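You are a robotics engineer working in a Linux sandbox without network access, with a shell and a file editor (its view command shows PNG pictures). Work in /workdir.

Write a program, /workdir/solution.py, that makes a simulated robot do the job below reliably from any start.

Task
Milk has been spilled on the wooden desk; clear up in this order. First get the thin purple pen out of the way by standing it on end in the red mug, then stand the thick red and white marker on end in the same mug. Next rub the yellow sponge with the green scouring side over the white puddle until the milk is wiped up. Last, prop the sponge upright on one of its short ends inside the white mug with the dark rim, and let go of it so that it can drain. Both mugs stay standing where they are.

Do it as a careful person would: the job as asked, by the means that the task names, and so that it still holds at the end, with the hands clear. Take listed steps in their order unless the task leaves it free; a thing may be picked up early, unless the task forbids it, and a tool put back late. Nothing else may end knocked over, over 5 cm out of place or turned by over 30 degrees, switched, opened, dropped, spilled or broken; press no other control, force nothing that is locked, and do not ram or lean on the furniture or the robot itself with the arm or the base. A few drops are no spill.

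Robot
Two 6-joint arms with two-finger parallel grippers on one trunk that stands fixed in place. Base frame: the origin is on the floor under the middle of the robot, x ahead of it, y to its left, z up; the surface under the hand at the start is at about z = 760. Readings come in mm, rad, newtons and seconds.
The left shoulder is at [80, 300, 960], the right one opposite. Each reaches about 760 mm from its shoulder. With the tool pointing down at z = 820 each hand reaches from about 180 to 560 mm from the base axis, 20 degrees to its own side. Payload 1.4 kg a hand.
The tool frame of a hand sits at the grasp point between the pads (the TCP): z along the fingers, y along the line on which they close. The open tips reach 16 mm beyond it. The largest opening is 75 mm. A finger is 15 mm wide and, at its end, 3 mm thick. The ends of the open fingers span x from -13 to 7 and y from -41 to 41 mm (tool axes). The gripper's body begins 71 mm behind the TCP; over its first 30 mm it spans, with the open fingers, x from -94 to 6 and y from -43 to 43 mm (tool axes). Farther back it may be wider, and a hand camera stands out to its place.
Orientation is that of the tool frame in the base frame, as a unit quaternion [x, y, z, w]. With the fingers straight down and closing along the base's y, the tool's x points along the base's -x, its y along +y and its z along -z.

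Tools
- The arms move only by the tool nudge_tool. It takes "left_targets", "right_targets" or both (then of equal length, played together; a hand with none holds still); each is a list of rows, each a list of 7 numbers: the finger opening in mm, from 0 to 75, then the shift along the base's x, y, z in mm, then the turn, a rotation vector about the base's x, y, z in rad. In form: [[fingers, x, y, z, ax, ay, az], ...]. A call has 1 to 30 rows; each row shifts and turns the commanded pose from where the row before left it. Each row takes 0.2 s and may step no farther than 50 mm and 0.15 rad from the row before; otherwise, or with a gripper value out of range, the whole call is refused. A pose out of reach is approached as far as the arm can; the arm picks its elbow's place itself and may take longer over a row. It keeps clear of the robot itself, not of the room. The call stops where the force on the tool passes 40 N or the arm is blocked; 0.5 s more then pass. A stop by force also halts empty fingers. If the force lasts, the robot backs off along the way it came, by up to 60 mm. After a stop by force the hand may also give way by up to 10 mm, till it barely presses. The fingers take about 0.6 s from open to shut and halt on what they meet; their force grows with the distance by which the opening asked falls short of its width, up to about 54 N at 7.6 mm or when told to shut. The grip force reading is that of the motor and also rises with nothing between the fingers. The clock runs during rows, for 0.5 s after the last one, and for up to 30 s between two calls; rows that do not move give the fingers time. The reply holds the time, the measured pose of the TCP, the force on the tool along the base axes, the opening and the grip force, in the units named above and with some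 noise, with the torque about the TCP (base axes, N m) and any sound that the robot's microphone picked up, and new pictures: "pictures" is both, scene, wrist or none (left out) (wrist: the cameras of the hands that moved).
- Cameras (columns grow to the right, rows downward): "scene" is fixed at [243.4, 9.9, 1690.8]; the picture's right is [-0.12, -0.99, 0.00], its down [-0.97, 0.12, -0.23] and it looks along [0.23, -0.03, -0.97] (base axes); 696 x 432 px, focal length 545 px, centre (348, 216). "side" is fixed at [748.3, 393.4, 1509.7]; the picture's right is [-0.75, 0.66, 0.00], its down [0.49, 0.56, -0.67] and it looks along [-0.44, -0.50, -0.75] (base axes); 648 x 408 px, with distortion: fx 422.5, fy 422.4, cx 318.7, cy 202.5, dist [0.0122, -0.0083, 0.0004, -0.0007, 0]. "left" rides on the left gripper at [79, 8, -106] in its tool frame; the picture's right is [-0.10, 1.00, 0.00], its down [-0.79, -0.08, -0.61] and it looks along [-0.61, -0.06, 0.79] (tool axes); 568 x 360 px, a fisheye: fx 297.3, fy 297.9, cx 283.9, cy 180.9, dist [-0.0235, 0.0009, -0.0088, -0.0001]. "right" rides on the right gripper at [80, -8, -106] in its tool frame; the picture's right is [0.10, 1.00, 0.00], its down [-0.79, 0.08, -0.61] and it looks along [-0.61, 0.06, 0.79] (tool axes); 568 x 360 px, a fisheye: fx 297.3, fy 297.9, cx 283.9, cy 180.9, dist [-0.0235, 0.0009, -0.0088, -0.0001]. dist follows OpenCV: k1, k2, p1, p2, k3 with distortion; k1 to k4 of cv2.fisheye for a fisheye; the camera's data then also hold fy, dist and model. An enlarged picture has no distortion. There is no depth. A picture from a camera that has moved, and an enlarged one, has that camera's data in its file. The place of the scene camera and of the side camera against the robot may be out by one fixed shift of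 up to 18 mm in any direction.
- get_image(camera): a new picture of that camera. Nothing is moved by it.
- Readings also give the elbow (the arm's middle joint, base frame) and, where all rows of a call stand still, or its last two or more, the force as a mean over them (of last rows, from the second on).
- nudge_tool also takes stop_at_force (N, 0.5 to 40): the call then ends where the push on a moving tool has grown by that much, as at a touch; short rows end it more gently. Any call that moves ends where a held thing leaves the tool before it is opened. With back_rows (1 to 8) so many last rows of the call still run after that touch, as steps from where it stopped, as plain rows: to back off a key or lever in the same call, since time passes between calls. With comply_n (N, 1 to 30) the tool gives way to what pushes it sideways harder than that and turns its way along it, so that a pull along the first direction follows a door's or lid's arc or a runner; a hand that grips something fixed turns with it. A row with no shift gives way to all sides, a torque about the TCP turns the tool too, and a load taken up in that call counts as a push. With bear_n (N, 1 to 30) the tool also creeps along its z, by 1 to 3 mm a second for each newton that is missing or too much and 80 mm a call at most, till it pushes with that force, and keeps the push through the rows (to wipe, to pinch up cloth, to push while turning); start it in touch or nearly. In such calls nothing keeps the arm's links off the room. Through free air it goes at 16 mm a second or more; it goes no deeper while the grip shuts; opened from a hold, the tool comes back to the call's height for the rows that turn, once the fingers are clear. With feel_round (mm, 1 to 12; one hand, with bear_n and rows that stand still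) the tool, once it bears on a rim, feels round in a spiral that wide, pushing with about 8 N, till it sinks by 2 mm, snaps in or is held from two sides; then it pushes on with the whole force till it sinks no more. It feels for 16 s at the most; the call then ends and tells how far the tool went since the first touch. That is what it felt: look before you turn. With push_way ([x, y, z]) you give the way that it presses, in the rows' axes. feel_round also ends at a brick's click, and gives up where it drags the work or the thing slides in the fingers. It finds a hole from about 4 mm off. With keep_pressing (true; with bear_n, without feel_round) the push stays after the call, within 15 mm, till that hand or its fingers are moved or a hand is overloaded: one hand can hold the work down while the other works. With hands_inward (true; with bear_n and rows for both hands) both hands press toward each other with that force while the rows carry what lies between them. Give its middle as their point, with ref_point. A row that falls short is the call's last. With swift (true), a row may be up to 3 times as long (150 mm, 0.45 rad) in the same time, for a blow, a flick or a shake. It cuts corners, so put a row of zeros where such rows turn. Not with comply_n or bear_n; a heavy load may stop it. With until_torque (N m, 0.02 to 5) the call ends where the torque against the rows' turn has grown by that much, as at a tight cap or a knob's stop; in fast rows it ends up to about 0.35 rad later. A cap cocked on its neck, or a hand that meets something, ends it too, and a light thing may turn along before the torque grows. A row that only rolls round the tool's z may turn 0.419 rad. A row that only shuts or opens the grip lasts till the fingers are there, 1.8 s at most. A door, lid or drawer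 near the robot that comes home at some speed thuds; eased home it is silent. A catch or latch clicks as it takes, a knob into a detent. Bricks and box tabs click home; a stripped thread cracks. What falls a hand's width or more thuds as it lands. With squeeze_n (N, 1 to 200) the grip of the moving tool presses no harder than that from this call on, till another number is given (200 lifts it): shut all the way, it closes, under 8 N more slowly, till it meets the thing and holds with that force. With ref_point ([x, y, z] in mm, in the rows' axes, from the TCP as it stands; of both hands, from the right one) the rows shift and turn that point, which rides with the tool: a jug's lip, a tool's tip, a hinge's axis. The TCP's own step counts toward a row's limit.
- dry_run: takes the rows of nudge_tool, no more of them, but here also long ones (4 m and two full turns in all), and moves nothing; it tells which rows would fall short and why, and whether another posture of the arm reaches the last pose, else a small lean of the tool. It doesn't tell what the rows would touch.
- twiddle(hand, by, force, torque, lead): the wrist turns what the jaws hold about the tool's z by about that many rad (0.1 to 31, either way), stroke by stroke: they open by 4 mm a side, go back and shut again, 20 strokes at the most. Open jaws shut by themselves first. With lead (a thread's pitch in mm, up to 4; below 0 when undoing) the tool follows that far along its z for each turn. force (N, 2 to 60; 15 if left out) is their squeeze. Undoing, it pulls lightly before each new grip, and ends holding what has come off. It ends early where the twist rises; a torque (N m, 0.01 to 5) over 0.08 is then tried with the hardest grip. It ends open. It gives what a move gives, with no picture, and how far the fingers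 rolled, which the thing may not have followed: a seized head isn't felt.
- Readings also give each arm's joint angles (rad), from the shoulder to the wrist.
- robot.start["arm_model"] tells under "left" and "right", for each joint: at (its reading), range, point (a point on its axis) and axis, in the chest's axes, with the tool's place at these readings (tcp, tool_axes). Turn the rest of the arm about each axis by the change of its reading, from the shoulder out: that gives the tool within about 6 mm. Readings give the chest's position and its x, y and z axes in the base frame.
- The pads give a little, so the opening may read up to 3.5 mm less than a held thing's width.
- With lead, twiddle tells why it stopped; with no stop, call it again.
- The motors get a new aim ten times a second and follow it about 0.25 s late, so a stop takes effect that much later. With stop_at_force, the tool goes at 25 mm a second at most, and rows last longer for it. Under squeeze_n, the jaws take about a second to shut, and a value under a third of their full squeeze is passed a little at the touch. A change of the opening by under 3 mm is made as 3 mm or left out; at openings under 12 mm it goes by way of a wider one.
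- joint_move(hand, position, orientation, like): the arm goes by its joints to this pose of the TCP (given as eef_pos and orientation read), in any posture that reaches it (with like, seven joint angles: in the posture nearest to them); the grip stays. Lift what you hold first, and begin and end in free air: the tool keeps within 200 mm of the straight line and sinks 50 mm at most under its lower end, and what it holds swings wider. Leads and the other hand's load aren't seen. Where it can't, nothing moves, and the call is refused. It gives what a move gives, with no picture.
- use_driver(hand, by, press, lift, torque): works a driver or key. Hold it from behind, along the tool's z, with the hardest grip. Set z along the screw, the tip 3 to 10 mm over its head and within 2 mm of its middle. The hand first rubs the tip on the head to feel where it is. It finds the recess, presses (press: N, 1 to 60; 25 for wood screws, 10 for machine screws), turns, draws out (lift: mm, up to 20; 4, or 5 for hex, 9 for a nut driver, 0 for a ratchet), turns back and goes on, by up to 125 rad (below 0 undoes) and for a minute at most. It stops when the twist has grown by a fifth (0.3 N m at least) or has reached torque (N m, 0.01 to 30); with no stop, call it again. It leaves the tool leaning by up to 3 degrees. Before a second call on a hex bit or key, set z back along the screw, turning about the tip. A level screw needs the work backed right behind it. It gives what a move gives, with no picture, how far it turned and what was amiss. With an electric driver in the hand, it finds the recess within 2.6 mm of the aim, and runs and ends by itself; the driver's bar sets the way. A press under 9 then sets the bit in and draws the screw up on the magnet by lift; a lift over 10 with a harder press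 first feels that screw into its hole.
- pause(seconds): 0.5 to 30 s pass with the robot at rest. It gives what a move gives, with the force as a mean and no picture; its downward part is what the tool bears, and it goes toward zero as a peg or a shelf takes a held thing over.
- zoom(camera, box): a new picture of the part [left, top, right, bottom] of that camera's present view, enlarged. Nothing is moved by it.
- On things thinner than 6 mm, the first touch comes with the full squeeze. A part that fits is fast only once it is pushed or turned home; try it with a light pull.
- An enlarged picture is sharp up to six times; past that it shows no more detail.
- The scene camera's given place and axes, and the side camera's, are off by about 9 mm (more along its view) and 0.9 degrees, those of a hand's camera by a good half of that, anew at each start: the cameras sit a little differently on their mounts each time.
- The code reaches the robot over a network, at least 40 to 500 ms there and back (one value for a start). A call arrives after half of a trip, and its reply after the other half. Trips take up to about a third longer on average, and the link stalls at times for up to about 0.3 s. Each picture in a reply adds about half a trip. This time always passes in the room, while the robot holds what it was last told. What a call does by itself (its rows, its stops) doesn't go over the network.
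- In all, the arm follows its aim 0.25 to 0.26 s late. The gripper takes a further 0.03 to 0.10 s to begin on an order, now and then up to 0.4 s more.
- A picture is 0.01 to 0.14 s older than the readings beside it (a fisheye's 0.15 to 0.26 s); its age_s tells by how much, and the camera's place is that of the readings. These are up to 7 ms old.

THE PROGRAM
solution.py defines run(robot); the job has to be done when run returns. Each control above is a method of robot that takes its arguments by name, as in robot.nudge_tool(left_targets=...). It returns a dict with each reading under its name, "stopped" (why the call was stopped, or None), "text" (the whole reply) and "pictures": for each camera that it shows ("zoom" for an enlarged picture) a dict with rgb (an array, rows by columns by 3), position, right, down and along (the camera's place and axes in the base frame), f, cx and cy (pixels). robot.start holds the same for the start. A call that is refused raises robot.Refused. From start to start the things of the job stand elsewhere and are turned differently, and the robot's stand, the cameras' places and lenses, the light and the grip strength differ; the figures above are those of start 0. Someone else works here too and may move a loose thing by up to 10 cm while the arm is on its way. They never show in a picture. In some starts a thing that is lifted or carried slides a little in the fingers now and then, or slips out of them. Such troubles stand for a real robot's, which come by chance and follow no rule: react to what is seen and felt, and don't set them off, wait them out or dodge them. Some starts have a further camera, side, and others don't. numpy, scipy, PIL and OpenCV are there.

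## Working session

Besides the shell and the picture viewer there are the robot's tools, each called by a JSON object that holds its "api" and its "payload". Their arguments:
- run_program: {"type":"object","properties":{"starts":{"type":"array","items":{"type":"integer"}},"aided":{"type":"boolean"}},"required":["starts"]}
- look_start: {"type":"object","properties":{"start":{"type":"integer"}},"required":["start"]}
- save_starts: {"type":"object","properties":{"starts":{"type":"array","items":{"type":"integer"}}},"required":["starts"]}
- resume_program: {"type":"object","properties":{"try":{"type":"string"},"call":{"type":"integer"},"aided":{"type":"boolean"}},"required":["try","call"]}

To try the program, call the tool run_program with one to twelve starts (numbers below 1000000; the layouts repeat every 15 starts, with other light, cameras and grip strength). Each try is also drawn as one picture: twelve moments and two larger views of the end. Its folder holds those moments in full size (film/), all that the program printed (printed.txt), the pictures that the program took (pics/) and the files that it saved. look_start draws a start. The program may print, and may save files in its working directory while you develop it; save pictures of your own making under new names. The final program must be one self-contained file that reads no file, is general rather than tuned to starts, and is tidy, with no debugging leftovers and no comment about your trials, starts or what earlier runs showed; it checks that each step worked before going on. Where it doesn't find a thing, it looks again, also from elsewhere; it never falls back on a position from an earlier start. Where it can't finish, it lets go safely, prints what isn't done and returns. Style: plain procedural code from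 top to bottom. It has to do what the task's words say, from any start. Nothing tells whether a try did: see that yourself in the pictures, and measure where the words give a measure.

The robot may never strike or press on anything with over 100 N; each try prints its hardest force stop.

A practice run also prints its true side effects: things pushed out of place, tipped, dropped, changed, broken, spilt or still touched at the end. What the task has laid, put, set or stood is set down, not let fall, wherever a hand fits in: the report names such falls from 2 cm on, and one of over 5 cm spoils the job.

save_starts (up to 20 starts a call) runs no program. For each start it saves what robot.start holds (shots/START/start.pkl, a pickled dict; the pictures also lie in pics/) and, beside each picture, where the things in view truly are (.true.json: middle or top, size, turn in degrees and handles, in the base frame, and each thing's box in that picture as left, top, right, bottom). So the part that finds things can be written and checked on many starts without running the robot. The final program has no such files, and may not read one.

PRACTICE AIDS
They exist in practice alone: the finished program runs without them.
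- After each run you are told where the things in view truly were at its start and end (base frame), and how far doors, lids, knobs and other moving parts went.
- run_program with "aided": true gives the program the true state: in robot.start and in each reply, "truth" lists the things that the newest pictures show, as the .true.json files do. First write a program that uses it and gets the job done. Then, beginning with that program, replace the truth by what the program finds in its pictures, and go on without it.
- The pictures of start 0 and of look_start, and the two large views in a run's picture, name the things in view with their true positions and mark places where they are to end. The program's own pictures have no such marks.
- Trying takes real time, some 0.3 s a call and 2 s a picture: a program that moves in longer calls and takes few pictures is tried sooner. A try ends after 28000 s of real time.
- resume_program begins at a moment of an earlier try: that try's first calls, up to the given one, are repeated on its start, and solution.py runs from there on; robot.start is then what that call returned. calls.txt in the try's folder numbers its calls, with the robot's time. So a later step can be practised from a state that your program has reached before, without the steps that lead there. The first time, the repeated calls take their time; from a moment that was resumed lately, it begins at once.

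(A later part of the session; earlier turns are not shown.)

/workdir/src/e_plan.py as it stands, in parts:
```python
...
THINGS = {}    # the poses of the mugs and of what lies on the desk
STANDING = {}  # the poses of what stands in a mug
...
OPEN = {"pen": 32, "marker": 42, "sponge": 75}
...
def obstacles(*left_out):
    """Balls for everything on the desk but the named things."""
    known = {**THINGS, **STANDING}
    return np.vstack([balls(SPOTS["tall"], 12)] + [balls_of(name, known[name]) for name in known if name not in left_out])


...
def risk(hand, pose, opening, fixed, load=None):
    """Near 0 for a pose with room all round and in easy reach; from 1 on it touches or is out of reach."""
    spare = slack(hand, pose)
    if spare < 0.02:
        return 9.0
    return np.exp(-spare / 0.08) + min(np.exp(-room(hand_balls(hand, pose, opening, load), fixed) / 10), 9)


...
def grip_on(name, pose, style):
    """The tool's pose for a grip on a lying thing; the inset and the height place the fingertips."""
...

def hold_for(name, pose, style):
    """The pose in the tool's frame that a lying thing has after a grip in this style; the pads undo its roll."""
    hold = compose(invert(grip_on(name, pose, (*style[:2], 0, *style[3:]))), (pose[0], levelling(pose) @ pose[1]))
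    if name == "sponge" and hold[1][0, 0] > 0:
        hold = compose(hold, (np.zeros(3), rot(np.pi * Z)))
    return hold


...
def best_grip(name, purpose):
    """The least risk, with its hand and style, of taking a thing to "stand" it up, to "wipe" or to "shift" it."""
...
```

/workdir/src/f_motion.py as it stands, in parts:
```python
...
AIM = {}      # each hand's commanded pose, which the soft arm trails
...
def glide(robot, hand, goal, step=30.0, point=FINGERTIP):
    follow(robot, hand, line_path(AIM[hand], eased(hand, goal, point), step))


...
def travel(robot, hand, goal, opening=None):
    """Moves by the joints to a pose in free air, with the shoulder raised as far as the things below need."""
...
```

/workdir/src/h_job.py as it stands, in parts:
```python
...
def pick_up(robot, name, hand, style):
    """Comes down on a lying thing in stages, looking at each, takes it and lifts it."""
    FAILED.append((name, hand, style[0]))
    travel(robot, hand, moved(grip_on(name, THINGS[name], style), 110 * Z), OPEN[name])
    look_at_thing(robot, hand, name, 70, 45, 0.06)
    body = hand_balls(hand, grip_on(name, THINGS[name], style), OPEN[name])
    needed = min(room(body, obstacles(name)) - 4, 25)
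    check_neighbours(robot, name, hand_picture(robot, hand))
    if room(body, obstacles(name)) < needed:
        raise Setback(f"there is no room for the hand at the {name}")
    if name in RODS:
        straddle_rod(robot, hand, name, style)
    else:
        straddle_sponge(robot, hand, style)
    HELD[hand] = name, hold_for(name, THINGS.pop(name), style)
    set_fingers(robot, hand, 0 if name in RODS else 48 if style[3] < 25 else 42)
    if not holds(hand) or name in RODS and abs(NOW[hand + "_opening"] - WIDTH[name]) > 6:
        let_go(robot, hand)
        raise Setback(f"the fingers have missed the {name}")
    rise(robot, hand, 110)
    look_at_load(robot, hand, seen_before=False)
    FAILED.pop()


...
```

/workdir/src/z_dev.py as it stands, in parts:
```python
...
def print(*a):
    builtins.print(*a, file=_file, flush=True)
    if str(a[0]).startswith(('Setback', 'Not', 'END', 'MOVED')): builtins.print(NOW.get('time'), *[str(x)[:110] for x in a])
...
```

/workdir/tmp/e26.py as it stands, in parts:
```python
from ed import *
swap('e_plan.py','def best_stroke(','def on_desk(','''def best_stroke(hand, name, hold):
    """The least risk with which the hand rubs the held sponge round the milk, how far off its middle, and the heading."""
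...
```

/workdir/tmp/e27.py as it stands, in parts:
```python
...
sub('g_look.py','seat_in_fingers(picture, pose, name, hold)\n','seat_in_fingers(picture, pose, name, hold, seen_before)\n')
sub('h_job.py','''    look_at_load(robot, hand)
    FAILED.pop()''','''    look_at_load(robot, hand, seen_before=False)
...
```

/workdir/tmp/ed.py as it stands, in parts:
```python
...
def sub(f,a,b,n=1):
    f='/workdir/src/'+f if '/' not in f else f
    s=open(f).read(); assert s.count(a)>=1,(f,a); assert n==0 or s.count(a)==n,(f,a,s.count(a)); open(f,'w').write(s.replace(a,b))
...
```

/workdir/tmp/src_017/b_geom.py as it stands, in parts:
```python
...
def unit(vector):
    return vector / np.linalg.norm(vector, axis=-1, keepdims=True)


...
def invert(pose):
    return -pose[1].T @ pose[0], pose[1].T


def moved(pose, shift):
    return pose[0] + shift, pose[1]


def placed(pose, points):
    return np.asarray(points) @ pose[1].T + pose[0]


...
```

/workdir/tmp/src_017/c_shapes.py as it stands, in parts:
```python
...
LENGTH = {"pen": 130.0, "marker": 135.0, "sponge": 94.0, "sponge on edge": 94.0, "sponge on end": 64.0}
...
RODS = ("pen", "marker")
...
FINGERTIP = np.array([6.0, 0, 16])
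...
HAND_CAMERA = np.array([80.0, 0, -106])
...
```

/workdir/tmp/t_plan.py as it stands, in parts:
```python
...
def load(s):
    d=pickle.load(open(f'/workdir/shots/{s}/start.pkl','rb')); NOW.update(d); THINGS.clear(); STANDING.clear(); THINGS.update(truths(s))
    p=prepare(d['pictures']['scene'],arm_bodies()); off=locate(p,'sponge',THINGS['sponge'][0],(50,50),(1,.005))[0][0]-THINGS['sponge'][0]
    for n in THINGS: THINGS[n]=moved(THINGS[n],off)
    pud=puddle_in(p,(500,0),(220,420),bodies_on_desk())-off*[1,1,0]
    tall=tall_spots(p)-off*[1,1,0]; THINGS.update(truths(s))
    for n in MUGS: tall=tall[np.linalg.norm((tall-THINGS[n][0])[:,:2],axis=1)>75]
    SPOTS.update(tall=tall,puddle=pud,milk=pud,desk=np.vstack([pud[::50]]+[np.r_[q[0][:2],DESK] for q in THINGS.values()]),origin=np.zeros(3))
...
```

View /workdir/tmp/m.png

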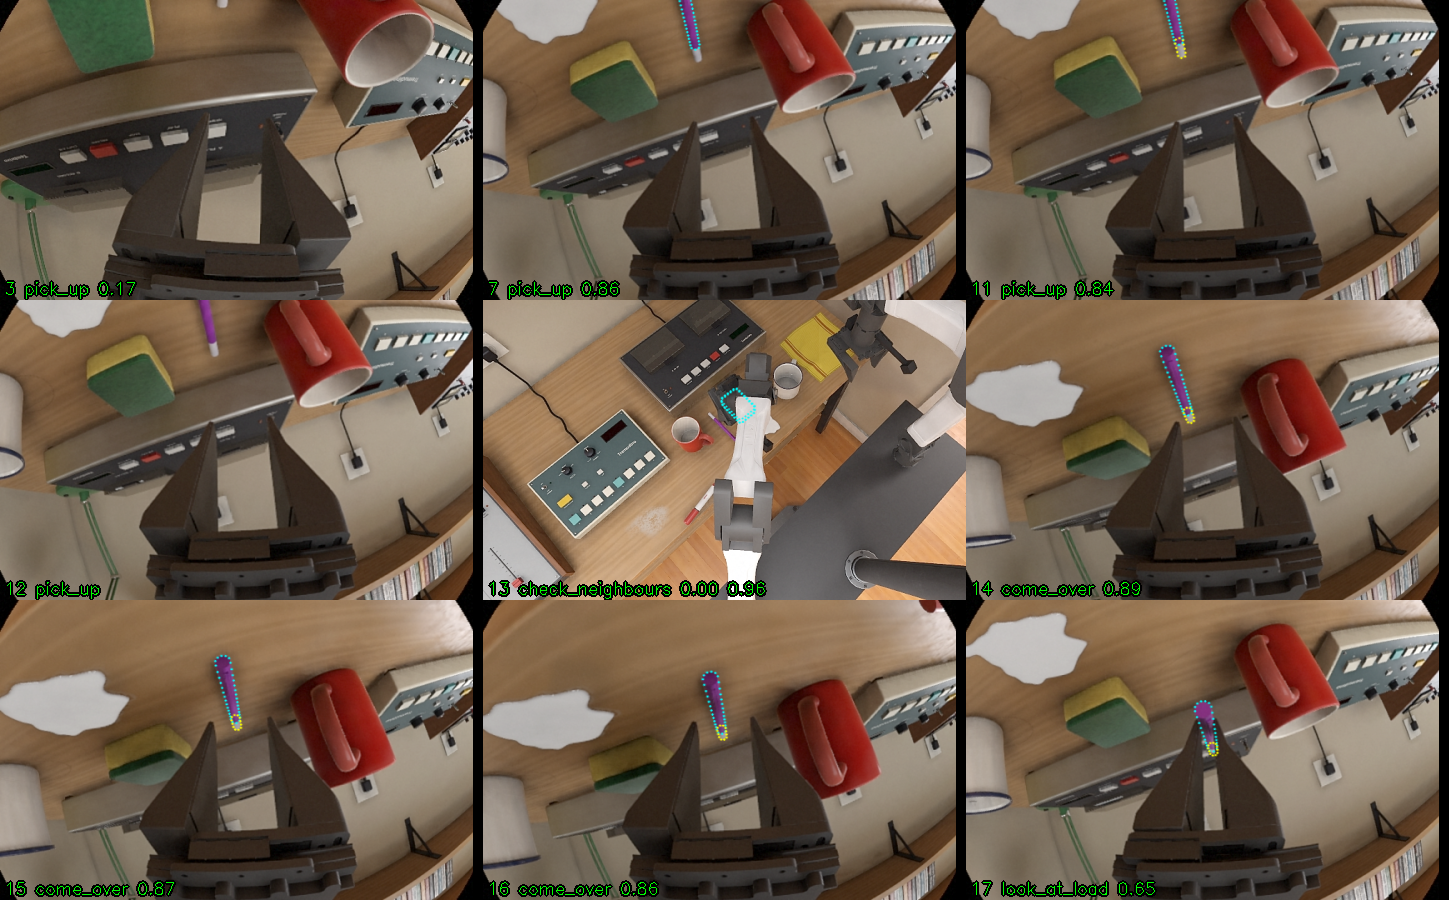

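```bash
cd /workdir/tmp; sed -i 's/^L=open/q="";L=open/' p.py; cat > e28.py <<'E'
from ed import *
sub('e_plan.py','def hold_for(','''def first_look(hand, name, style):
    """A pose above a grip, more upright and farther back, from which the hand's camera sees all of the thing."""
    azimuth, lean, _, inset, _ = style
    poses = [grip_on(name, THINGS[name], (azimuth, slant, 0, min(inset, 30 - slant * (height - 10)), height))
             for slant in (min(lean, 0.35), lean) for height in (112, 155)]
    return min(poses, key=lambda pose: max(risk(hand, pose, OPEN[name], obstacles()), 0.4))


def hold_for(''')
sub('h_job.py','''    travel(robot, hand, moved(grip_on(name, THINGS[name], style), 110 * Z), OPEN[name])
''','''    travel(robot, hand, first_look(hand, name, style), OPEN[name])
''')
sub('h_job.py','''for the hand at the {name}")
    if name in RODS:''','''for the hand at the {name}")
    grip = grip_on(name, THINGS[name], style)
    glide(robot, hand, moved(grip, (placed(AIM[hand], FINGERTIP) - placed(grip, FINGERTIP)) * Z))
    if name in RODS:''')
E
python e28.py; cat > t21.py <<'E'
from t_plan import *
for s in range(15):
    load(s); out=[]
    for n,pu in (('pen','stand'),('marker','stand'),('sponge','wipe')):
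        d,h,st=best_grip(n,pu); p=first_look(h,n,st)
        ends=placed(THINGS[n],[[-LENGTH[n]/2,0,0],[LENGTH[n]/2,0,0]]); sg=placed(invert(p),ends)-HAND_CAMERA
        out.append(f'{n} {d:.2f} {h[0]} {np.degrees(st[1:3]).round()} look lean {np.degrees(np.arccos(-p[1][2,2])):.0f} z {placed(p,FINGERTIP)[2]-760:.0f} risk {risk(h,p,OPEN[n],obstacles()):.2f} ang {np.sort(np.degrees(np.arctan2(-sg[:,0],sg[:,2])).round())}')
        if n=='pen': STANDING[n]=(THINGS['red mug'][0]-25*Z-15*X,np.c_[unit(Z-.4*X),X,Y])
        if n=='marker': STANDING[n]=(THINGS['red mug'][0]-20*Z,np.c_[Z,X,Y])
        del THINGS[n]
    print(s,' | '.join(out))
E
python t21.py; python p.py 018_start46 62 80 | cut -c1-150
```

```text
0 pen 0.18 l [40.  0.] look lean 20 z 112 risk 0.08 ang [11. 31.] | marker 0.31 l [26.  0.] look lean 20 z 112 risk 0.02 ang [11. 33.] | sponge 0.19 r [40.  0.] look lean 40 z 112 risk 0.00 ang [11. 22.]
1 pen 0.13 l [40.  0.] look lean 40 z 112 risk 0.01 ang [ 9. 23.] | marker 0.37 l [40.  0.] look lean 20 z 112 risk 0.00 ang [11. 33.] | sponge 0.21 r [ 14. -17.] look lean 14 z 112 risk 9.00 ang [12. 30.]
2 pen 0.12 r [40.  0.] look lean 20 z 112 risk 0.00 ang [11. 31.] | marker 0.41 l [34.  0.] look lean 20 z 112 risk 0.00 ang [11. 33.] | sponge 0.29 r [ 14. -11.] look lean 14 z 112 risk 0.20 ang [12. 30.]
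3 pen 0.04 l [34.  0.] look lean 20 z 112 risk 0.02 ang [11. 31.] | marker 0.25 l [34.  0.] look lean 20 z 112 risk 0.00 ang [11. 33.] | sponge 0.04 r [29.  0.] look lean 20 z 112 risk 0.05 ang [12. 29.]
4 pen 0.09 l [40.  0.] look lean 20 z 112 risk 0.03 ang [11. 31.] | marker 0.42 l [34.  0.] look lean 20 z 112 risk 0.00 ang [11. 33.] | sponge 0.06 r [29.  0.] look lean 20 z 112 risk 0.06 ang [12. 29.]
5 pen 0.04 l [34.  0.] look lean 20 z 112 risk 0.00 ang [11. 31.] | marker 0.26 l [34.  0.] look lean 20 z 112 risk 0.03 ang [11. 33.] | sponge 0.03 r [29.  0.] look lean 20 z 112 risk 0.04 ang [12. 29.]
6 pen 0.06 l [34.  0.] look lean 20 z 112 risk 0.22 ang [11. 31.] | marker 0.31 l [34.  0.] look lean 20 z 112 risk 0.00 ang [11. 33.] | sponge 0.05 r [29.  0.] look lean 20 z 112 risk 0.02 ang [12. 29.]
7 pen 0.16 l [40.  0.] look lean 20 z 112 risk 0.05 ang [11. 31.] | marker 0.34 l [34.  0.] look lean 20 z 112 risk 0.00 ang [11. 33.] | sponge 0.02 r [29.  0.] look lean 20 z 112 risk 0.02 ang [12. 29.]
8 pen 0.09 l [40.  0.] look lean 40 z 112 risk 0.01 ang [ 9. 23.] | marker 0.52 l [40.  0.] look lean 20 z 112 risk 0.00 ang [11. 33.] | sponge 0.15 r [ 14. -11.] look lean 14 z 112 risk 9.00 ang [12. 30.]
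9 pen 0.12 l [40.  6.] look lean 20 z 112 risk 0.02 ang [11. 31.] | marker 0.27 l [34.  0.] look lean 20 z 112 risk 0.00 ang [11. 33.] | sponge 0.18 r [40.  0.] look lean 20 z 112 risk 0.05 ang [12. 29.]
10 pen 0.06 l [34.  0.] look lean 20 z 112 risk 0.01 ang [11. 31.] | marker 0.36 l [34.  0.] look lean 20 z 112 risk 0.01 ang [11. 33.] | sponge 0.27 r [14. -6.] look lean 14 z 112 risk 0.45 ang [12. 30.]
11 pen 0.06 l [34.  0.] look lean 20 z 112 risk 0.13 ang [11. 31.] | marker 0.30 l [40.  0.] look lean 20 z 112 risk 0.00 ang [11. 33.] | sponge 0.07 r [29.  0.] look lean 20 z 112 risk 0.04 ang [12. 29.]
12 pen 0.04 l [34.  0.] look lean 20 z 112 risk 0.01 ang [11. 31.] | marker 0.25 l [34.  0.] look lean 20 z 112 risk 0.00 ang [11. 33.] | sponge 0.06 r [29.  0.] look lean 20 z 112 risk 0.05 ang [12. 29.]
13 pen 0.13 l [40.  0.] look lean 20 z 112 risk 0.16 ang [11. 31.] | marker 0.42 l [40.  0.] look lean 20 z 112 risk 0.02 ang [11. 33.] | sponge 0.08 r [40.  0.] look lean 40 z 112 risk 0.00 ang [11. 22.]
14 pen 0.05 l [40.  0.] look lean 20 z 112 risk 0.01 ang [11. 31.] | marker 0.31 l [34.  0.] look lean 20 z 112 risk 0.00 ang [11. 33.] | sponge 0.32 r [14. -6.] look lean 14 z 112 risk 9.00 ang [12. 30.]
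62 t=80.3 l pick_up/straddle_rod/come_over/steer n=3 [424.8 106.1 809.7] lag [3.4 0.1 4.3] Fz 1.6 o 41.9 0.1 
 [29] q=0.84 there [426.7 146.6 774.1] level [0. 0.]
64 t=82.2 l pick_up/straddle_rod/steer n=3 [422.1 105.4 792.3] lag [2.8 0. 4.7] Fz 2.2 o 41.9 0.1 
65 t=83.3 l pick_up/straddle_rod/touch_down/glide n=2 [422.2 105. 789.2] lag [2.9 -0.4 7.6] Fz 7.5 o 41.9 0.5 
66 t=84.3 l pick_up/straddle_rod/touch_down/glide n=2 [422.1 104.9 788.7] lag [2.8 -0.5 13.1] Fz 10.2 o 41.9 0.3 
67 t=85.4 l pick_up/straddle_rod/touch_down/glide n=2 [422.1 105. 789.2] lag [2.8 -0.4 7.2] Fz 5.5 o 41.9 0.1 
68 t=86.9 l pick_up/straddle_rod/set_fingers n=1 [421.7 105. 787.4] lag [2.4 -0.4 5.4] Fz 4.5 o 26.0 0.0 
69 t=88.0 l pick_up/straddle_rod/glide n=2 [421.6 104.8 787. ] lag [2.3 -0.6 8.7] Fz 6.5 o 26.0 0.3 
70 t=89.2 l pick_up/set_fingers n=1 [422.4 103.7 786.4] lag [3.1 -1.7 8.1] Fz 4.4 o 18.3 20.2 
     TRUE marker pen [423, 156, 769] 2
71 t=91.0 l pick_up/rise/glide n=5 [415.4 108.8 861.8] lag [-3.9 3.4 -8.2] Fz -2.9 o 18.3 21.2 
     TRUE marker pen [414, 160, 844] 4
 [30] held marker q=0.89 [41.6 1.6 -4.7] foot [101. 1.6 -36.9] pitch -118.4
73 t=93.4 l lay_down/travel n=4 [417.1 44.6 876.2] lag [-0.3 3.4 1.5] Fz 0.0 o 18.3 21.5 
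     TRUE marker pen [416, 98, 861] 19
 [31] held marker q=0.87 [41.5 1.3 -3.8] foot [101. 1.3 -35.6] pitch -118.1
75 t=96.0 l lay_down/steer n=5 [422.4 38.9 803.4] lag [4.6 0.6 6.6] Fz 1.5 o 18.3 21.1 
     TRUE marker pen [422, 93, 789] 19
76 t=97.0 l lay_down/touch_down/glide n=2 [421.1 39.1 796.8] lag [3.3 0.8 6. ] Fz 1.9 o 18.3 20.7 
     TRUE marker pen [421, 93, 782] 19
77 t=98.1 l lay_down/touch_down/glide n=2 [421.3 38.8 789.9] lag [3.5 0.5 5.1] Fz 1.0 o 18.3 20.5 
     TRUE marker pen [421, 93, 775] 19
78 t=99.1 l lay_down/touch_down/glide n=2 [422.3 38. 785.5] lag [4.5 -0.3 6.7] Fz 2.6 o 18.3 20.1 
     TRUE marker pen [422, 92, 771] 19
79 t=100.2 l lay_down/touch_down/glide n=2 [422.4 37.8 784.9] lag [4.6 -0.5 12.1] Fz 5.4 o 18.3 20.2 
80 t=101.3 l lay_down/touch_down/glide n=2 [422.6 37.9 785.3] lag [4.8 -0.4 7.5] Fz 3.2 o 18.3 20.5 
```

```bash
cd /workdir; ls; ls src tmp | head -100; wc -l src/*; cat tmp/build.sh
```

```text
__pycache__
pics
runs
shots
solution.py
src
start0
tmp
src:
a_head.py
b_geom.py
c_shapes.py
d_vision.py
e_plan.py
f_motion.py
g_look.py
h_job.py
z_dev.py

tmp:
base.py
build.sh
camlib.py
chains.py
cols.py
e1.py
e2.py
e20.py
e21.py
e22.py
e23.py
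e24.py
e25.py
e26.py
e27.py
e28.py
e3.py
e4.py
e5.py
ed.py
exp1.py
exp2.py
exp3.py
grid.py
head.py
held.pkl
kin.py
kin0.py
lib.py
lm.py
log.txt
m.png
m1.png
meas.py
mkheld.py
mont.py
moves.py
mugs.py
o1
o2
ov.png
ov.py
p.py
probe_head.py
q.py
sheet.py
sheet0.png
sheet1.png
sheet2.png
sheet3.png
src_008
src_011
src_012
src_014
src_017
stress.py
sysid.py
t1.py
t10.py
t11.py
t12.py
t13.py
t14.py
t15.py
t16.py
t17.py
t18.py
t19.py
t2.py
t20.py
t21.py
t3.py
t4.py
t5.py
t6.py
t7.py
t8.py
t9.py
t_plan.py
t_scene.py
v.py
x_wipe.py
z_force.py
zs.py
   20 src/a_head.py
  105 src/b_geom.py
  106 src/c_shapes.py
  347 src/d_vision.py
  270 src/e_plan.py
  137 src/f_motion.py
  215 src/g_look.py
  302 src/h_job.py
   84 src/z_dev.py
 1586 total
cd /workdir; if [ "$1" = final ]; then cat src/[a-y]_*.py > solution.py; else cat src/[a-z]_*.py > solution.py; fi; python -m py_compile solution.py && wc -l solution.py
```

```bash
cd /workdir; cat src/a_head.py src/b_geom.py src/e_plan.py
```

```text
"""Stand the pen and the marker in the red mug, wipe up the milk, stand the sponge in the white mug.

Lengths are in mm, angles in rad. A pose is a pair (position, rotation matrix) in the base frame.
"""
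import re

import cv2
import numpy as np
from scipy.spatial import cKDTree
from scipy.spatial.transform import Rotation

X, Y, Z = np.eye(3)
DESK = 760.0
SIDE = {"left": 1, "right": -1}


class Setback(Exception):
    """A step has not worked; the program looks at the desk again and starts that step anew."""


# ---------------------------------------------------------------- geometry and arm kinematics

JOINT_RANGE = np.array([[-2.583, 3.019], [-1.536, 2.059], [0.035, 3.054],
                        [-1.536, 1.536], [0.035, 3.107], [-2.059, 2.059]])
UPPER_ARM = 264.0
FOREARM = np.array([245.0, 0, 60])
WRIST_LINK = 74.0
WRIST_TO_TCP = np.array([44.0, 0, 166.3])
FINGERS_DOWN = np.diag([-1.0, 1, -1])
LEVEL = {hand: np.eye(3) for hand in SIDE}  # turns a hand's read orientation into the one that its camera shows


def rot(vector):
    return cv2.Rodrigues(np.asarray(vector, float))[0]


def rotvec(matrix):
    return Rotation.from_matrix(matrix).as_rotvec()


def unit(vector):
    return vector / np.linalg.norm(vector, axis=-1, keepdims=True)


def heading(angle):
    return np.array([np.cos(angle), np.sin(angle), 0])


def bearing(vector):
    return np.arctan2(vector[1], vector[0])


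def compose(a, b):
    return a[0] + a[1] @ b[0], a[1] @ b[1]


def invert(pose):
    return -pose[1].T @ pose[0], pose[1].T


def moved(pose, shift):
    return pose[0] + shift, pose[1]


def placed(pose, points):
    return np.asarray(points) @ pose[1].T + pose[0]


def levelling(pose):
    """The small turn that sets a resting thing level."""
    axis = pose[1][:, np.abs(pose[1][2]).argmax()]
    return rot(np.cross(axis * np.sign(axis[2]), Z))


def attitude(azimuth, lean):
    """Tool axes with -x heading to the azimuth and the fingers leaning that way from straight down."""
    return rot(azimuth * Z) @ rot(-lean * Y) @ FINGERS_DOWN


def arm_chain(hand, q):
    """The places of shoulder, elbow and both wrist joints, and the tool's pose."""
    side = SIDE[hand]
    axes = rot(-side * q[0] * Z)
    shoulder = np.array([60.0, 300 * side, 960]) + 20 * axes[:, 0]
    axes = axes @ rot(q[1] * Y)
    elbow = shoulder + UPPER_ARM * axes[:, 2]
    axes = axes @ rot((q[2] - np.pi / 2) * Y)
    cuff = elbow + axes @ FOREARM
    axes = axes @ rot((q[3] - np.pi / 2) * Y)
    wrist = cuff - WRIST_LINK * axes[:, 2]
    axes = axes @ rot(side * (q[4] - np.pi / 2) * X) @ rot(side * q[5] * Z) @ FINGERS_DOWN
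    return [shoulder, elbow, cuff, wrist], (wrist + axes @ WRIST_TO_TCP, LEVEL[hand] @ axes)


def joints_for(hand, pose):
    """The joint angles that give a tool pose, or None where it is too far away."""
    side, axes = SIDE[hand], LEVEL[hand].T @ pose[1]
    wrist = pose[0] - axes @ WRIST_TO_TCP - [60, 300 * side, 960]
    yaw = bearing(wrist)
    axes = rot(-yaw * Z) @ axes
    pitch = np.arctan2(-axes[2, 2], axes[0, 2])
    out = np.hypot(wrist[0], wrist[1]) - 20 - WRIST_LINK * np.cos(pitch)
    up = wrist[2] + WRIST_LINK * np.sin(pitch)
    forearm = np.linalg.norm(FOREARM)
    cosine = (out ** 2 + up ** 2 - UPPER_ARM ** 2 - forearm ** 2) / (2 * UPPER_ARM * forearm)
    if abs(cosine) > 1:
        return None
    bend = np.arccos(cosine)
    shoulder = np.arctan2(out, up) - np.arctan2(forearm * np.sin(bend), UPPER_ARM + forearm * cosine)
    elbow = bend + np.arctan2(FOREARM[2], FOREARM[0])
    rest = rot((np.pi / 2 - pitch) * Y) @ axes @ FINGERS_DOWN
    return np.array([-side * yaw, shoulder, elbow, pitch - shoulder - elbow + np.pi / 2,
                     side * np.arctan2(-rest[1, 2], rest[2, 2]) + np.pi / 2,
                     side * np.arctan2(-rest[0, 1], rest[0, 0])])


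def slack(hand, pose):
    """How far the joints stay from their limits in this pose; 200 mm of spare reach count as 1 rad."""
    q = joints_for(hand, pose)
    if q is None:
        return -1.0
    spare_reach = (UPPER_ARM + np.linalg.norm(FOREARM)) * (1 - np.cos((q[2] - bearing(FOREARM[::2])) / 2)) - 2
    return min((q - JOINT_RANGE[:, 0]).min(), (JOINT_RANGE[:, 1] - q).min(), spare_reach / 200)


# ---------------------------------------------------------------- planning

THINGS = {}    # the poses of the mugs and of what lies on the desk
STANDING = {}  # the poses of what stands in a mug
SPOTS = {}     # point lists: "tall" things, the "puddle" as first seen, the "milk" left, the known "desk"
HELD = {}      # for a hand that holds something: its name and its pose in the tool's frame
FAILED = []    # the ways (name, hand, azimuth) to a thing or into a mug that have not worked
SHIFTED = []   # the things that have been laid elsewhere for a better grip

WORK_WIDTH = 525.0
PUSH = 65.0
TOO_RISKY = 2.2
OPEN = {"pen": 32, "marker": 42, "sponge": 75}
HAND_POINTS = {opening: hand_points(opening) for opening in (10, 20, 32, 44, 75)}


def obstacles(*left_out):
    """Balls for everything on the desk but the named things."""
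    known = {**THINGS, **STANDING}
    return np.vstack([balls(SPOTS["tall"], 12)] + [balls_of(name, known[name]) for name in known if name not in left_out])


def gap(moving, fixed):
    """The least distance of the moving balls from the fixed ones, which count as reaching down to the desk."""
    low, high = moving.min(0), moving.max(0)
    fixed = fixed[np.all((fixed[:, :2] > low[:2] - 120) & (fixed[:, :2] < high[:2] + 120), axis=1)]
    moving = moving[moving[:, 2] < np.max(fixed[:, 2] + fixed[:, 3], initial=0) + 120]
    beside = np.hypot(moving[:, :1] - fixed[:, 0], moving[:, 1:2] - fixed[:, 1]) - fixed[:, 3]
    above = moving[:, 2:3] - fixed[:, 2] - fixed[:, 3]
    distance = np.where(np.minimum(beside, above) > 0, np.hypot(beside, above), np.maximum(beside, above))
    return np.min(distance - moving[:, 3:], initial=60)


def hand_balls(hand, pose, opening, load=None):
    """Balls for the hand and the wrist and for a load (its name and its pose in the tool's frame)."""
    points = HAND_POINTS[min(HAND_POINTS, key=lambda size: abs(size - opening))]
    found = [balls(placed(pose, points), 0), balls([placed(pose, -WRIST_TO_TCP)], 42)]
    q = joints_for(hand, pose)
    if q is not None:
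        found.append(balls(arm_chain(hand, q)[0][2:3], 48))
    if load:
        found.append(balls_of(load[0], compose(pose, load[1])))
    return np.vstack(found)


def room(moving, fixed):
    return min(gap(moving, fixed), WORK_WIDTH - (np.abs(moving[:, 1]) + moving[:, 3]).max())


def risk(hand, pose, opening, fixed, load=None):
    """Near 0 for a pose with room all round and in easy reach; from 1 on it touches or is out of reach."""
    spare = slack(hand, pose)
    if spare < 0.02:
        return 9.0
    return np.exp(-spare / 0.08) + min(np.exp(-room(hand_balls(hand, pose, opening, load), fixed) / 10), 9)


def penalty(name, hand, azimuth):
    """What it costs to come at a thing or a mug in a way that has failed before."""
    return 0.15 * sum(failed[:2] == (name, hand) and np.cos(failed[2] - azimuth) > 0.9 for failed in FAILED)


def eased(hand, pose, point=FINGERTIP):
    """The pose itself or, where the arm can't take it, the one least tilted about a point of the tool that it can."""
    for tilt in np.radians(np.arange(0, 42, 2)):
        turns = [rot(tilt * axis) @ pose[1] for axis in circle(1, 0, 12 if tilt else 1)]
        best = max(((placed(pose, point) - axes @ point, axes) for axes in turns), key=lambda option: slack(hand, option))
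        if slack(hand, best) > 0.005:
            return best
    raise Setback("the place is out of reach")


def grip_on(name, pose, style):
    """The tool's pose for a grip on a lying thing; the inset and the height place the fingertips."""
    azimuth, lean, roll, inset, height = style
    along = heading(bearing(pose[1][:, 0]))
    along *= np.sign(along @ heading(azimuth))
    axes = rot(roll * along) @ attitude(bearing(along), lean)
    tip = pose[0] - (LENGTH[name] / 2 - inset) * along + (height - HEIGHT[name]) * Z
    return tip - axes @ FINGERTIP, axes


def first_look(hand, name, style):
    """A pose above a grip, more upright and farther back, from which the hand's camera sees all of the thing."""
    azimuth, lean, _, inset, _ = style
    poses = [grip_on(name, THINGS[name], (azimuth, slant, 0, min(inset, 30 - slant * (height - 10)), height))
             for slant in (min(lean, 0.35), lean) for height in (112, 155)]
    return min(poses, key=lambda pose: max(risk(hand, pose, OPEN[name], obstacles()), 0.4))


def hold_for(name, pose, style):
    """The pose in the tool's frame that a lying thing has after a grip in this style; the pads undo its roll."""
    hold = compose(invert(grip_on(name, pose, (*style[:2], 0, *style[3:]))), (pose[0], levelling(pose) @ pose[1]))
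    if name == "sponge" and hold[1][0, 0] > 0:
        hold = compose(hold, (np.zeros(3), rot(np.pi * Z)))
    return hold


def foot_of(name, hold):
    """The far end of a thing that is held by its end, and the way to it, in the tool's frame."""
    way = hold[1][:, 0] * np.sign(hold[1][:, 0] @ hold[0])
    return hold[0] + LENGTH[name] / 2 * way, way


def pose_at_mug(name, hold, placing, height):
    """The tool's pose with the held thing's foot this high over the rim, on the way into its mug.

    A placing is the azimuth of the hand, the thing's upward direction, and its spot in the mug at half depth.
    The foot goes in nearer to the middle and moves out to that spot on its way down.
    """
    azimuth, up, spot = placing
    foot, way = foot_of(name, hold)
    axes = attitude(azimuth, -np.arctan2(-way[0], way[2]))
    axes = rot(np.cross(up, axes @ way)) @ axes
    spot = spot * np.interp(height, [-70, 0], [1, 0.5])
    return THINGS[HOME[name]][0] + spot - 40 * Z + (height + 40) * up / up[2] - axes @ foot, axes


def lookout_pose(hand, name, hold, placing):
    """A pose above and short of the mug, tipped so that the hand's camera sees the mug beyond the fingertips."""
    poses = []
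    for short in (100, 70, 40, 10):
        pose = moved(pose_at_mug(name, hold, placing, 58), short * heading(placing[0]))
        sight = placed(invert(pose), THINGS[HOME[name]][0]) - HAND_CAMERA
        turn = rot((np.arctan2(sight[0], sight[2]) + 0.27) * Y)
        poses.append(compose(pose, (HAND_CAMERA - turn @ HAND_CAMERA, turn)))
    return max(poses, key=lambda pose: min(slack(hand, pose), 0.08))


def standing_in(mug_name):
    return [name for name in STANDING if HOME[name] == mug_name]


def ways_into_mug(hand, name):
    """The slants and spots at which a thing can go into its mug, each with the risk of touching there.

    A slant toward the shoulder brings a far mug into reach, and makes the pen leave room for the marker.
    """
    rim = THINGS[HOME[name]][0]
    toward = heading(bearing(np.array([60, 300 * SIDE[hand], 0]) - rim))
    inside = [balls_of(other, STANDING[other]) for other in standing_in(HOME[name])]
    for slant in {"pen": (0.13, 0.26), "marker": (0, 0.12, 0.24), "sponge": (0, 0.06, 0.12)}[name]:
        up = unit(Z + slant * toward)
        for spot in np.vstack([np.zeros(3), circle(12, 0, 8), circle(19, 0, 12)])[:21 if inside else 1]:
            danger = (3 if name == "sponge" else 0.3) * slant
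            for share, over, weight in ((0.5, 40, 1), (1, 40, 0.25), (1, -50, 0.25)) if name in RODS else ():
                out = np.linalg.norm(share * spot + over * slant * toward) + WIDTH[name] / 2
                danger += weight * np.exp((out - 35) / 6)
            for body in inside:
                apart = np.linalg.norm(np.cross(body[:, :3] - rim - spot + 40 * Z, up), axis=1) - body[:, 3]
                danger += 0.5 * np.exp((WIDTH[name] / 2 - apart.min()) / 9)
            yield up, spot, danger


def best_placing(hand, name, hold):
    """The least risk with which the hand stands the held thing in its mug, and the placing for it."""
    mug_name = HOME[name]
    fixed = np.vstack([obstacles(name, mug_name, *standing_in(mug_name)), balls(handle_points(THINGS[mug_name]), 7)])
    inside = np.vstack([fixed[:0]] + [balls_of(other, STANDING[other]) for other in standing_in(mug_name)])
    best = 9.0, None
    for up, spot, danger in sorted(ways_into_mug(hand, name), key=lambda way: way[2]):
        for azimuth in np.radians(np.arange(-180, 180, 6)):
            placing = azimuth, up, spot
            total = danger + 2 * penalty(mug_name, hand, azimuth)
            if total < best[0]:
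                total += np.exp(-slack(hand, pose_at_mug(name, hold, placing, 45)) / 0.08)
            if total < best[0]:
                pose = pose_at_mug(name, hold, placing, 14 - HEIGHT[mug_name])
                total += risk(hand, pose, OPEN[name], fixed) + np.exp(-gap(hand_balls(hand, pose, WIDTH[name]), inside) / 8)
                best = min(best, (total, placing), key=lambda option: option[0])
    return best


def release_height(hand, name, hold, placing):
    """The lowest height of the held thing's foot over the rim at which the fingers keep off that rim."""
    rim = balls(THINGS[HOME[name]][0] + circle(40, -2), 2)
    for height in np.arange(MUG_FLOOR + 3 - HEIGHT[HOME[name]], 0, 2):
        pose = pose_at_mug(name, hold, placing, height)
        if all(gap(hand_balls(hand, pose, opening), rim) > 2 for opening in (0.7 * WIDTH[name], OPEN[name])):
            break
    return height


def grip_options(name, pose, purpose):
    """The grips to choose from, each with a small cost for how far it is from the preferred one."""
    soft, length = name == "sponge", LENGTH[name]
    for azimuth in bearing(pose[1][:, 0]) + np.array([0, np.pi]):
        for lean in (0.45, 0.6, 0.7) if purpose == "stand" else (0.0, 0.25, 0.5, 0.7):
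            middle, near_end = length / 2 - 10 + 12 * lean, 14 if soft else 20
            for inset in {"stand": [near_end], "wipe": [middle], "shift": [middle, 12, length - 24]}[purpose]:
                for roll in (0, -0.1, 0.1, -0.2, 0.2, -0.3, 0.3):
                    height = max(4 if purpose == "stand" else 8, 40 * abs(roll)) if soft else 0
                    cost = 0.3 * abs(lean - (0.6 if purpose == "stand" else 0.4)) + abs(roll) + 2 * roll ** 2
                    yield (azimuth, lean, roll, inset, height), cost + 0.002 * abs(inset - middle)


def best_grip(name, purpose):
    """The least risk, with its hand and style, of taking a thing to "stand" it up, to "wipe" or to "shift" it."""
    pose, fixed, options, to_use = THINGS[name], obstacles(name), [], {}
    use = {"stand": best_placing, "wipe": best_stroke}.get(purpose)
    for hand in SIDE:
        for style, cost in grip_options(name, pose, purpose):
            to_take = risk(hand, grip_on(name, pose, style), OPEN[name], fixed)
            if use and to_take < TOO_RISKY and (hand, style[1]) not in to_use:
                to_use[hand, style[1]] = use(hand, name, hold_for(name, pose, style))[0]
            later = to_use.get((hand, style[1]), 9) if use else 0
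            options.append((to_take + later + cost + penalty(name, hand, style[0]), max(to_take, 0.4 * later), hand, style))
    return min(options)[1:]


def resting_pose(name, hold, place, yaw):
    """The tool's pose in which the held thing lies level at a place, the hand heading to the yaw."""
    upright = hold[1] @ np.diag([1, 1, 1] if hold[1][2, 2] < 0 else [1, -1, -1])
    upright = upright @ np.diag([1, 1, 1] if upright[0, 0] < 0 else [-1, -1, 1])
    return compose((np.r_[place[:2], place[2] + HEIGHT[name]], rot(yaw * Z)), invert((hold[0], upright)))


def best_stroke(hand, name, hold):
    """The least risk with which the hand rubs the held sponge round the milk, how far off its middle, and the heading."""
    fixed, best = obstacles(name), (99.0, None, None)
    for aside in np.vstack([np.zeros(3), circle(20, 0, 6), circle(40, 0, 8)]):
        for yaw in np.radians(np.arange(-180, 180, 20)):
            middle = resting_pose(name, hold, SPOTS["milk"].mean(0) + aside, yaw)
            total = np.linalg.norm(aside) / 50
            for offset in circle(18, 0, 4):
                if total < best[0]:
                    total += risk(hand, moved(middle, offset), 46, fixed, (name, hold)) / 4
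            best = min(best, (total, aside, yaw), key=lambda option: option[0])
    return best


def on_desk(point):
    """How far a point lies inside the part of the desk on which things have been seen."""
    return cv2.pointPolygonTest(cv2.convexHull(SPOTS["desk"][:, :2].astype(np.float32)), point[:2].tolist(), True)


def best_push(name):
    """The hand, its style and the way in which it tips an upset sponge over, if it can with the green side up."""
    pose, fixed, options = THINGS[name], obstacles(name), []
    for side in (-1, 1):
        way = side * heading(bearing(pose[1][:, 1]))
        fallen = pose[0] + (15 + HEIGHT[name]) * way + (15 - HEIGHT[name]) * Z
        cost = 0.2 * side + np.exp(-gap(balls([fallen], 36), fixed) / 10) - min(on_desk(fallen), 0) / 60
        for hand in SIDE:
            for azimuth in bearing(pose[1][:, 0]) + np.array([0, np.pi]):
                for lean in (0, 0.3, 0.6):
                    style = azimuth, lean, 0, LENGTH[name] / 2, 1.5 * HEIGHT[name]
                    start = grip_on(name, pose, style)
                    danger = max(risk(hand, moved(start, reach * way), 75, fixed) for reach in (0, PUSH))
                    options.append((danger + cost + penalty(name, hand, azimuth), danger, hand, style, way))
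    return min(options, key=lambda option: option[0])[1:]


def best_rest(hand, name, hold):
    """The tool's pose that lays the held thing on a free spot from where it can be taken by its end."""
    fixed = obstacles(name)
    taken = np.vstack([fixed, balls(SPOTS["puddle"][::20], 15)])
    spots = plan_view((500, 0), (200, 400), SPOTS["desk"][0, 2], 20).reshape(-1, 3)
    spots = [spot for spot in spots if on_desk(spot) > 0]
    spots.sort(key=lambda spot: 0.05 * np.linalg.norm(spot - AIM[hand][0]) - gap(balls([spot], 35), taken))
    options = []
    for spot in spots[:24]:
        for yaw in bearing(spot - [60, 300 * SIDE[hand], 0]) + np.radians([0, -30, 30, -60, 60]):
            rest, lying = resting_pose(name, hold, spot, yaw), (spot + HEIGHT[name] * Z, rot(yaw * Z))
            danger = (risk(hand, rest, OPEN[name], fixed) + np.exp(-gap(balls_of(name, lying), taken) / 10)
                      + risk(hand, grip_on(name, lying, (yaw, 0.6, 0, 15, 0)), OPEN[name], fixed))
            options.append((danger + 0.0002 * np.linalg.norm(spot - AIM[hand][0]), rest))
    return min(options, key=lambda option: option[0])[1]
```

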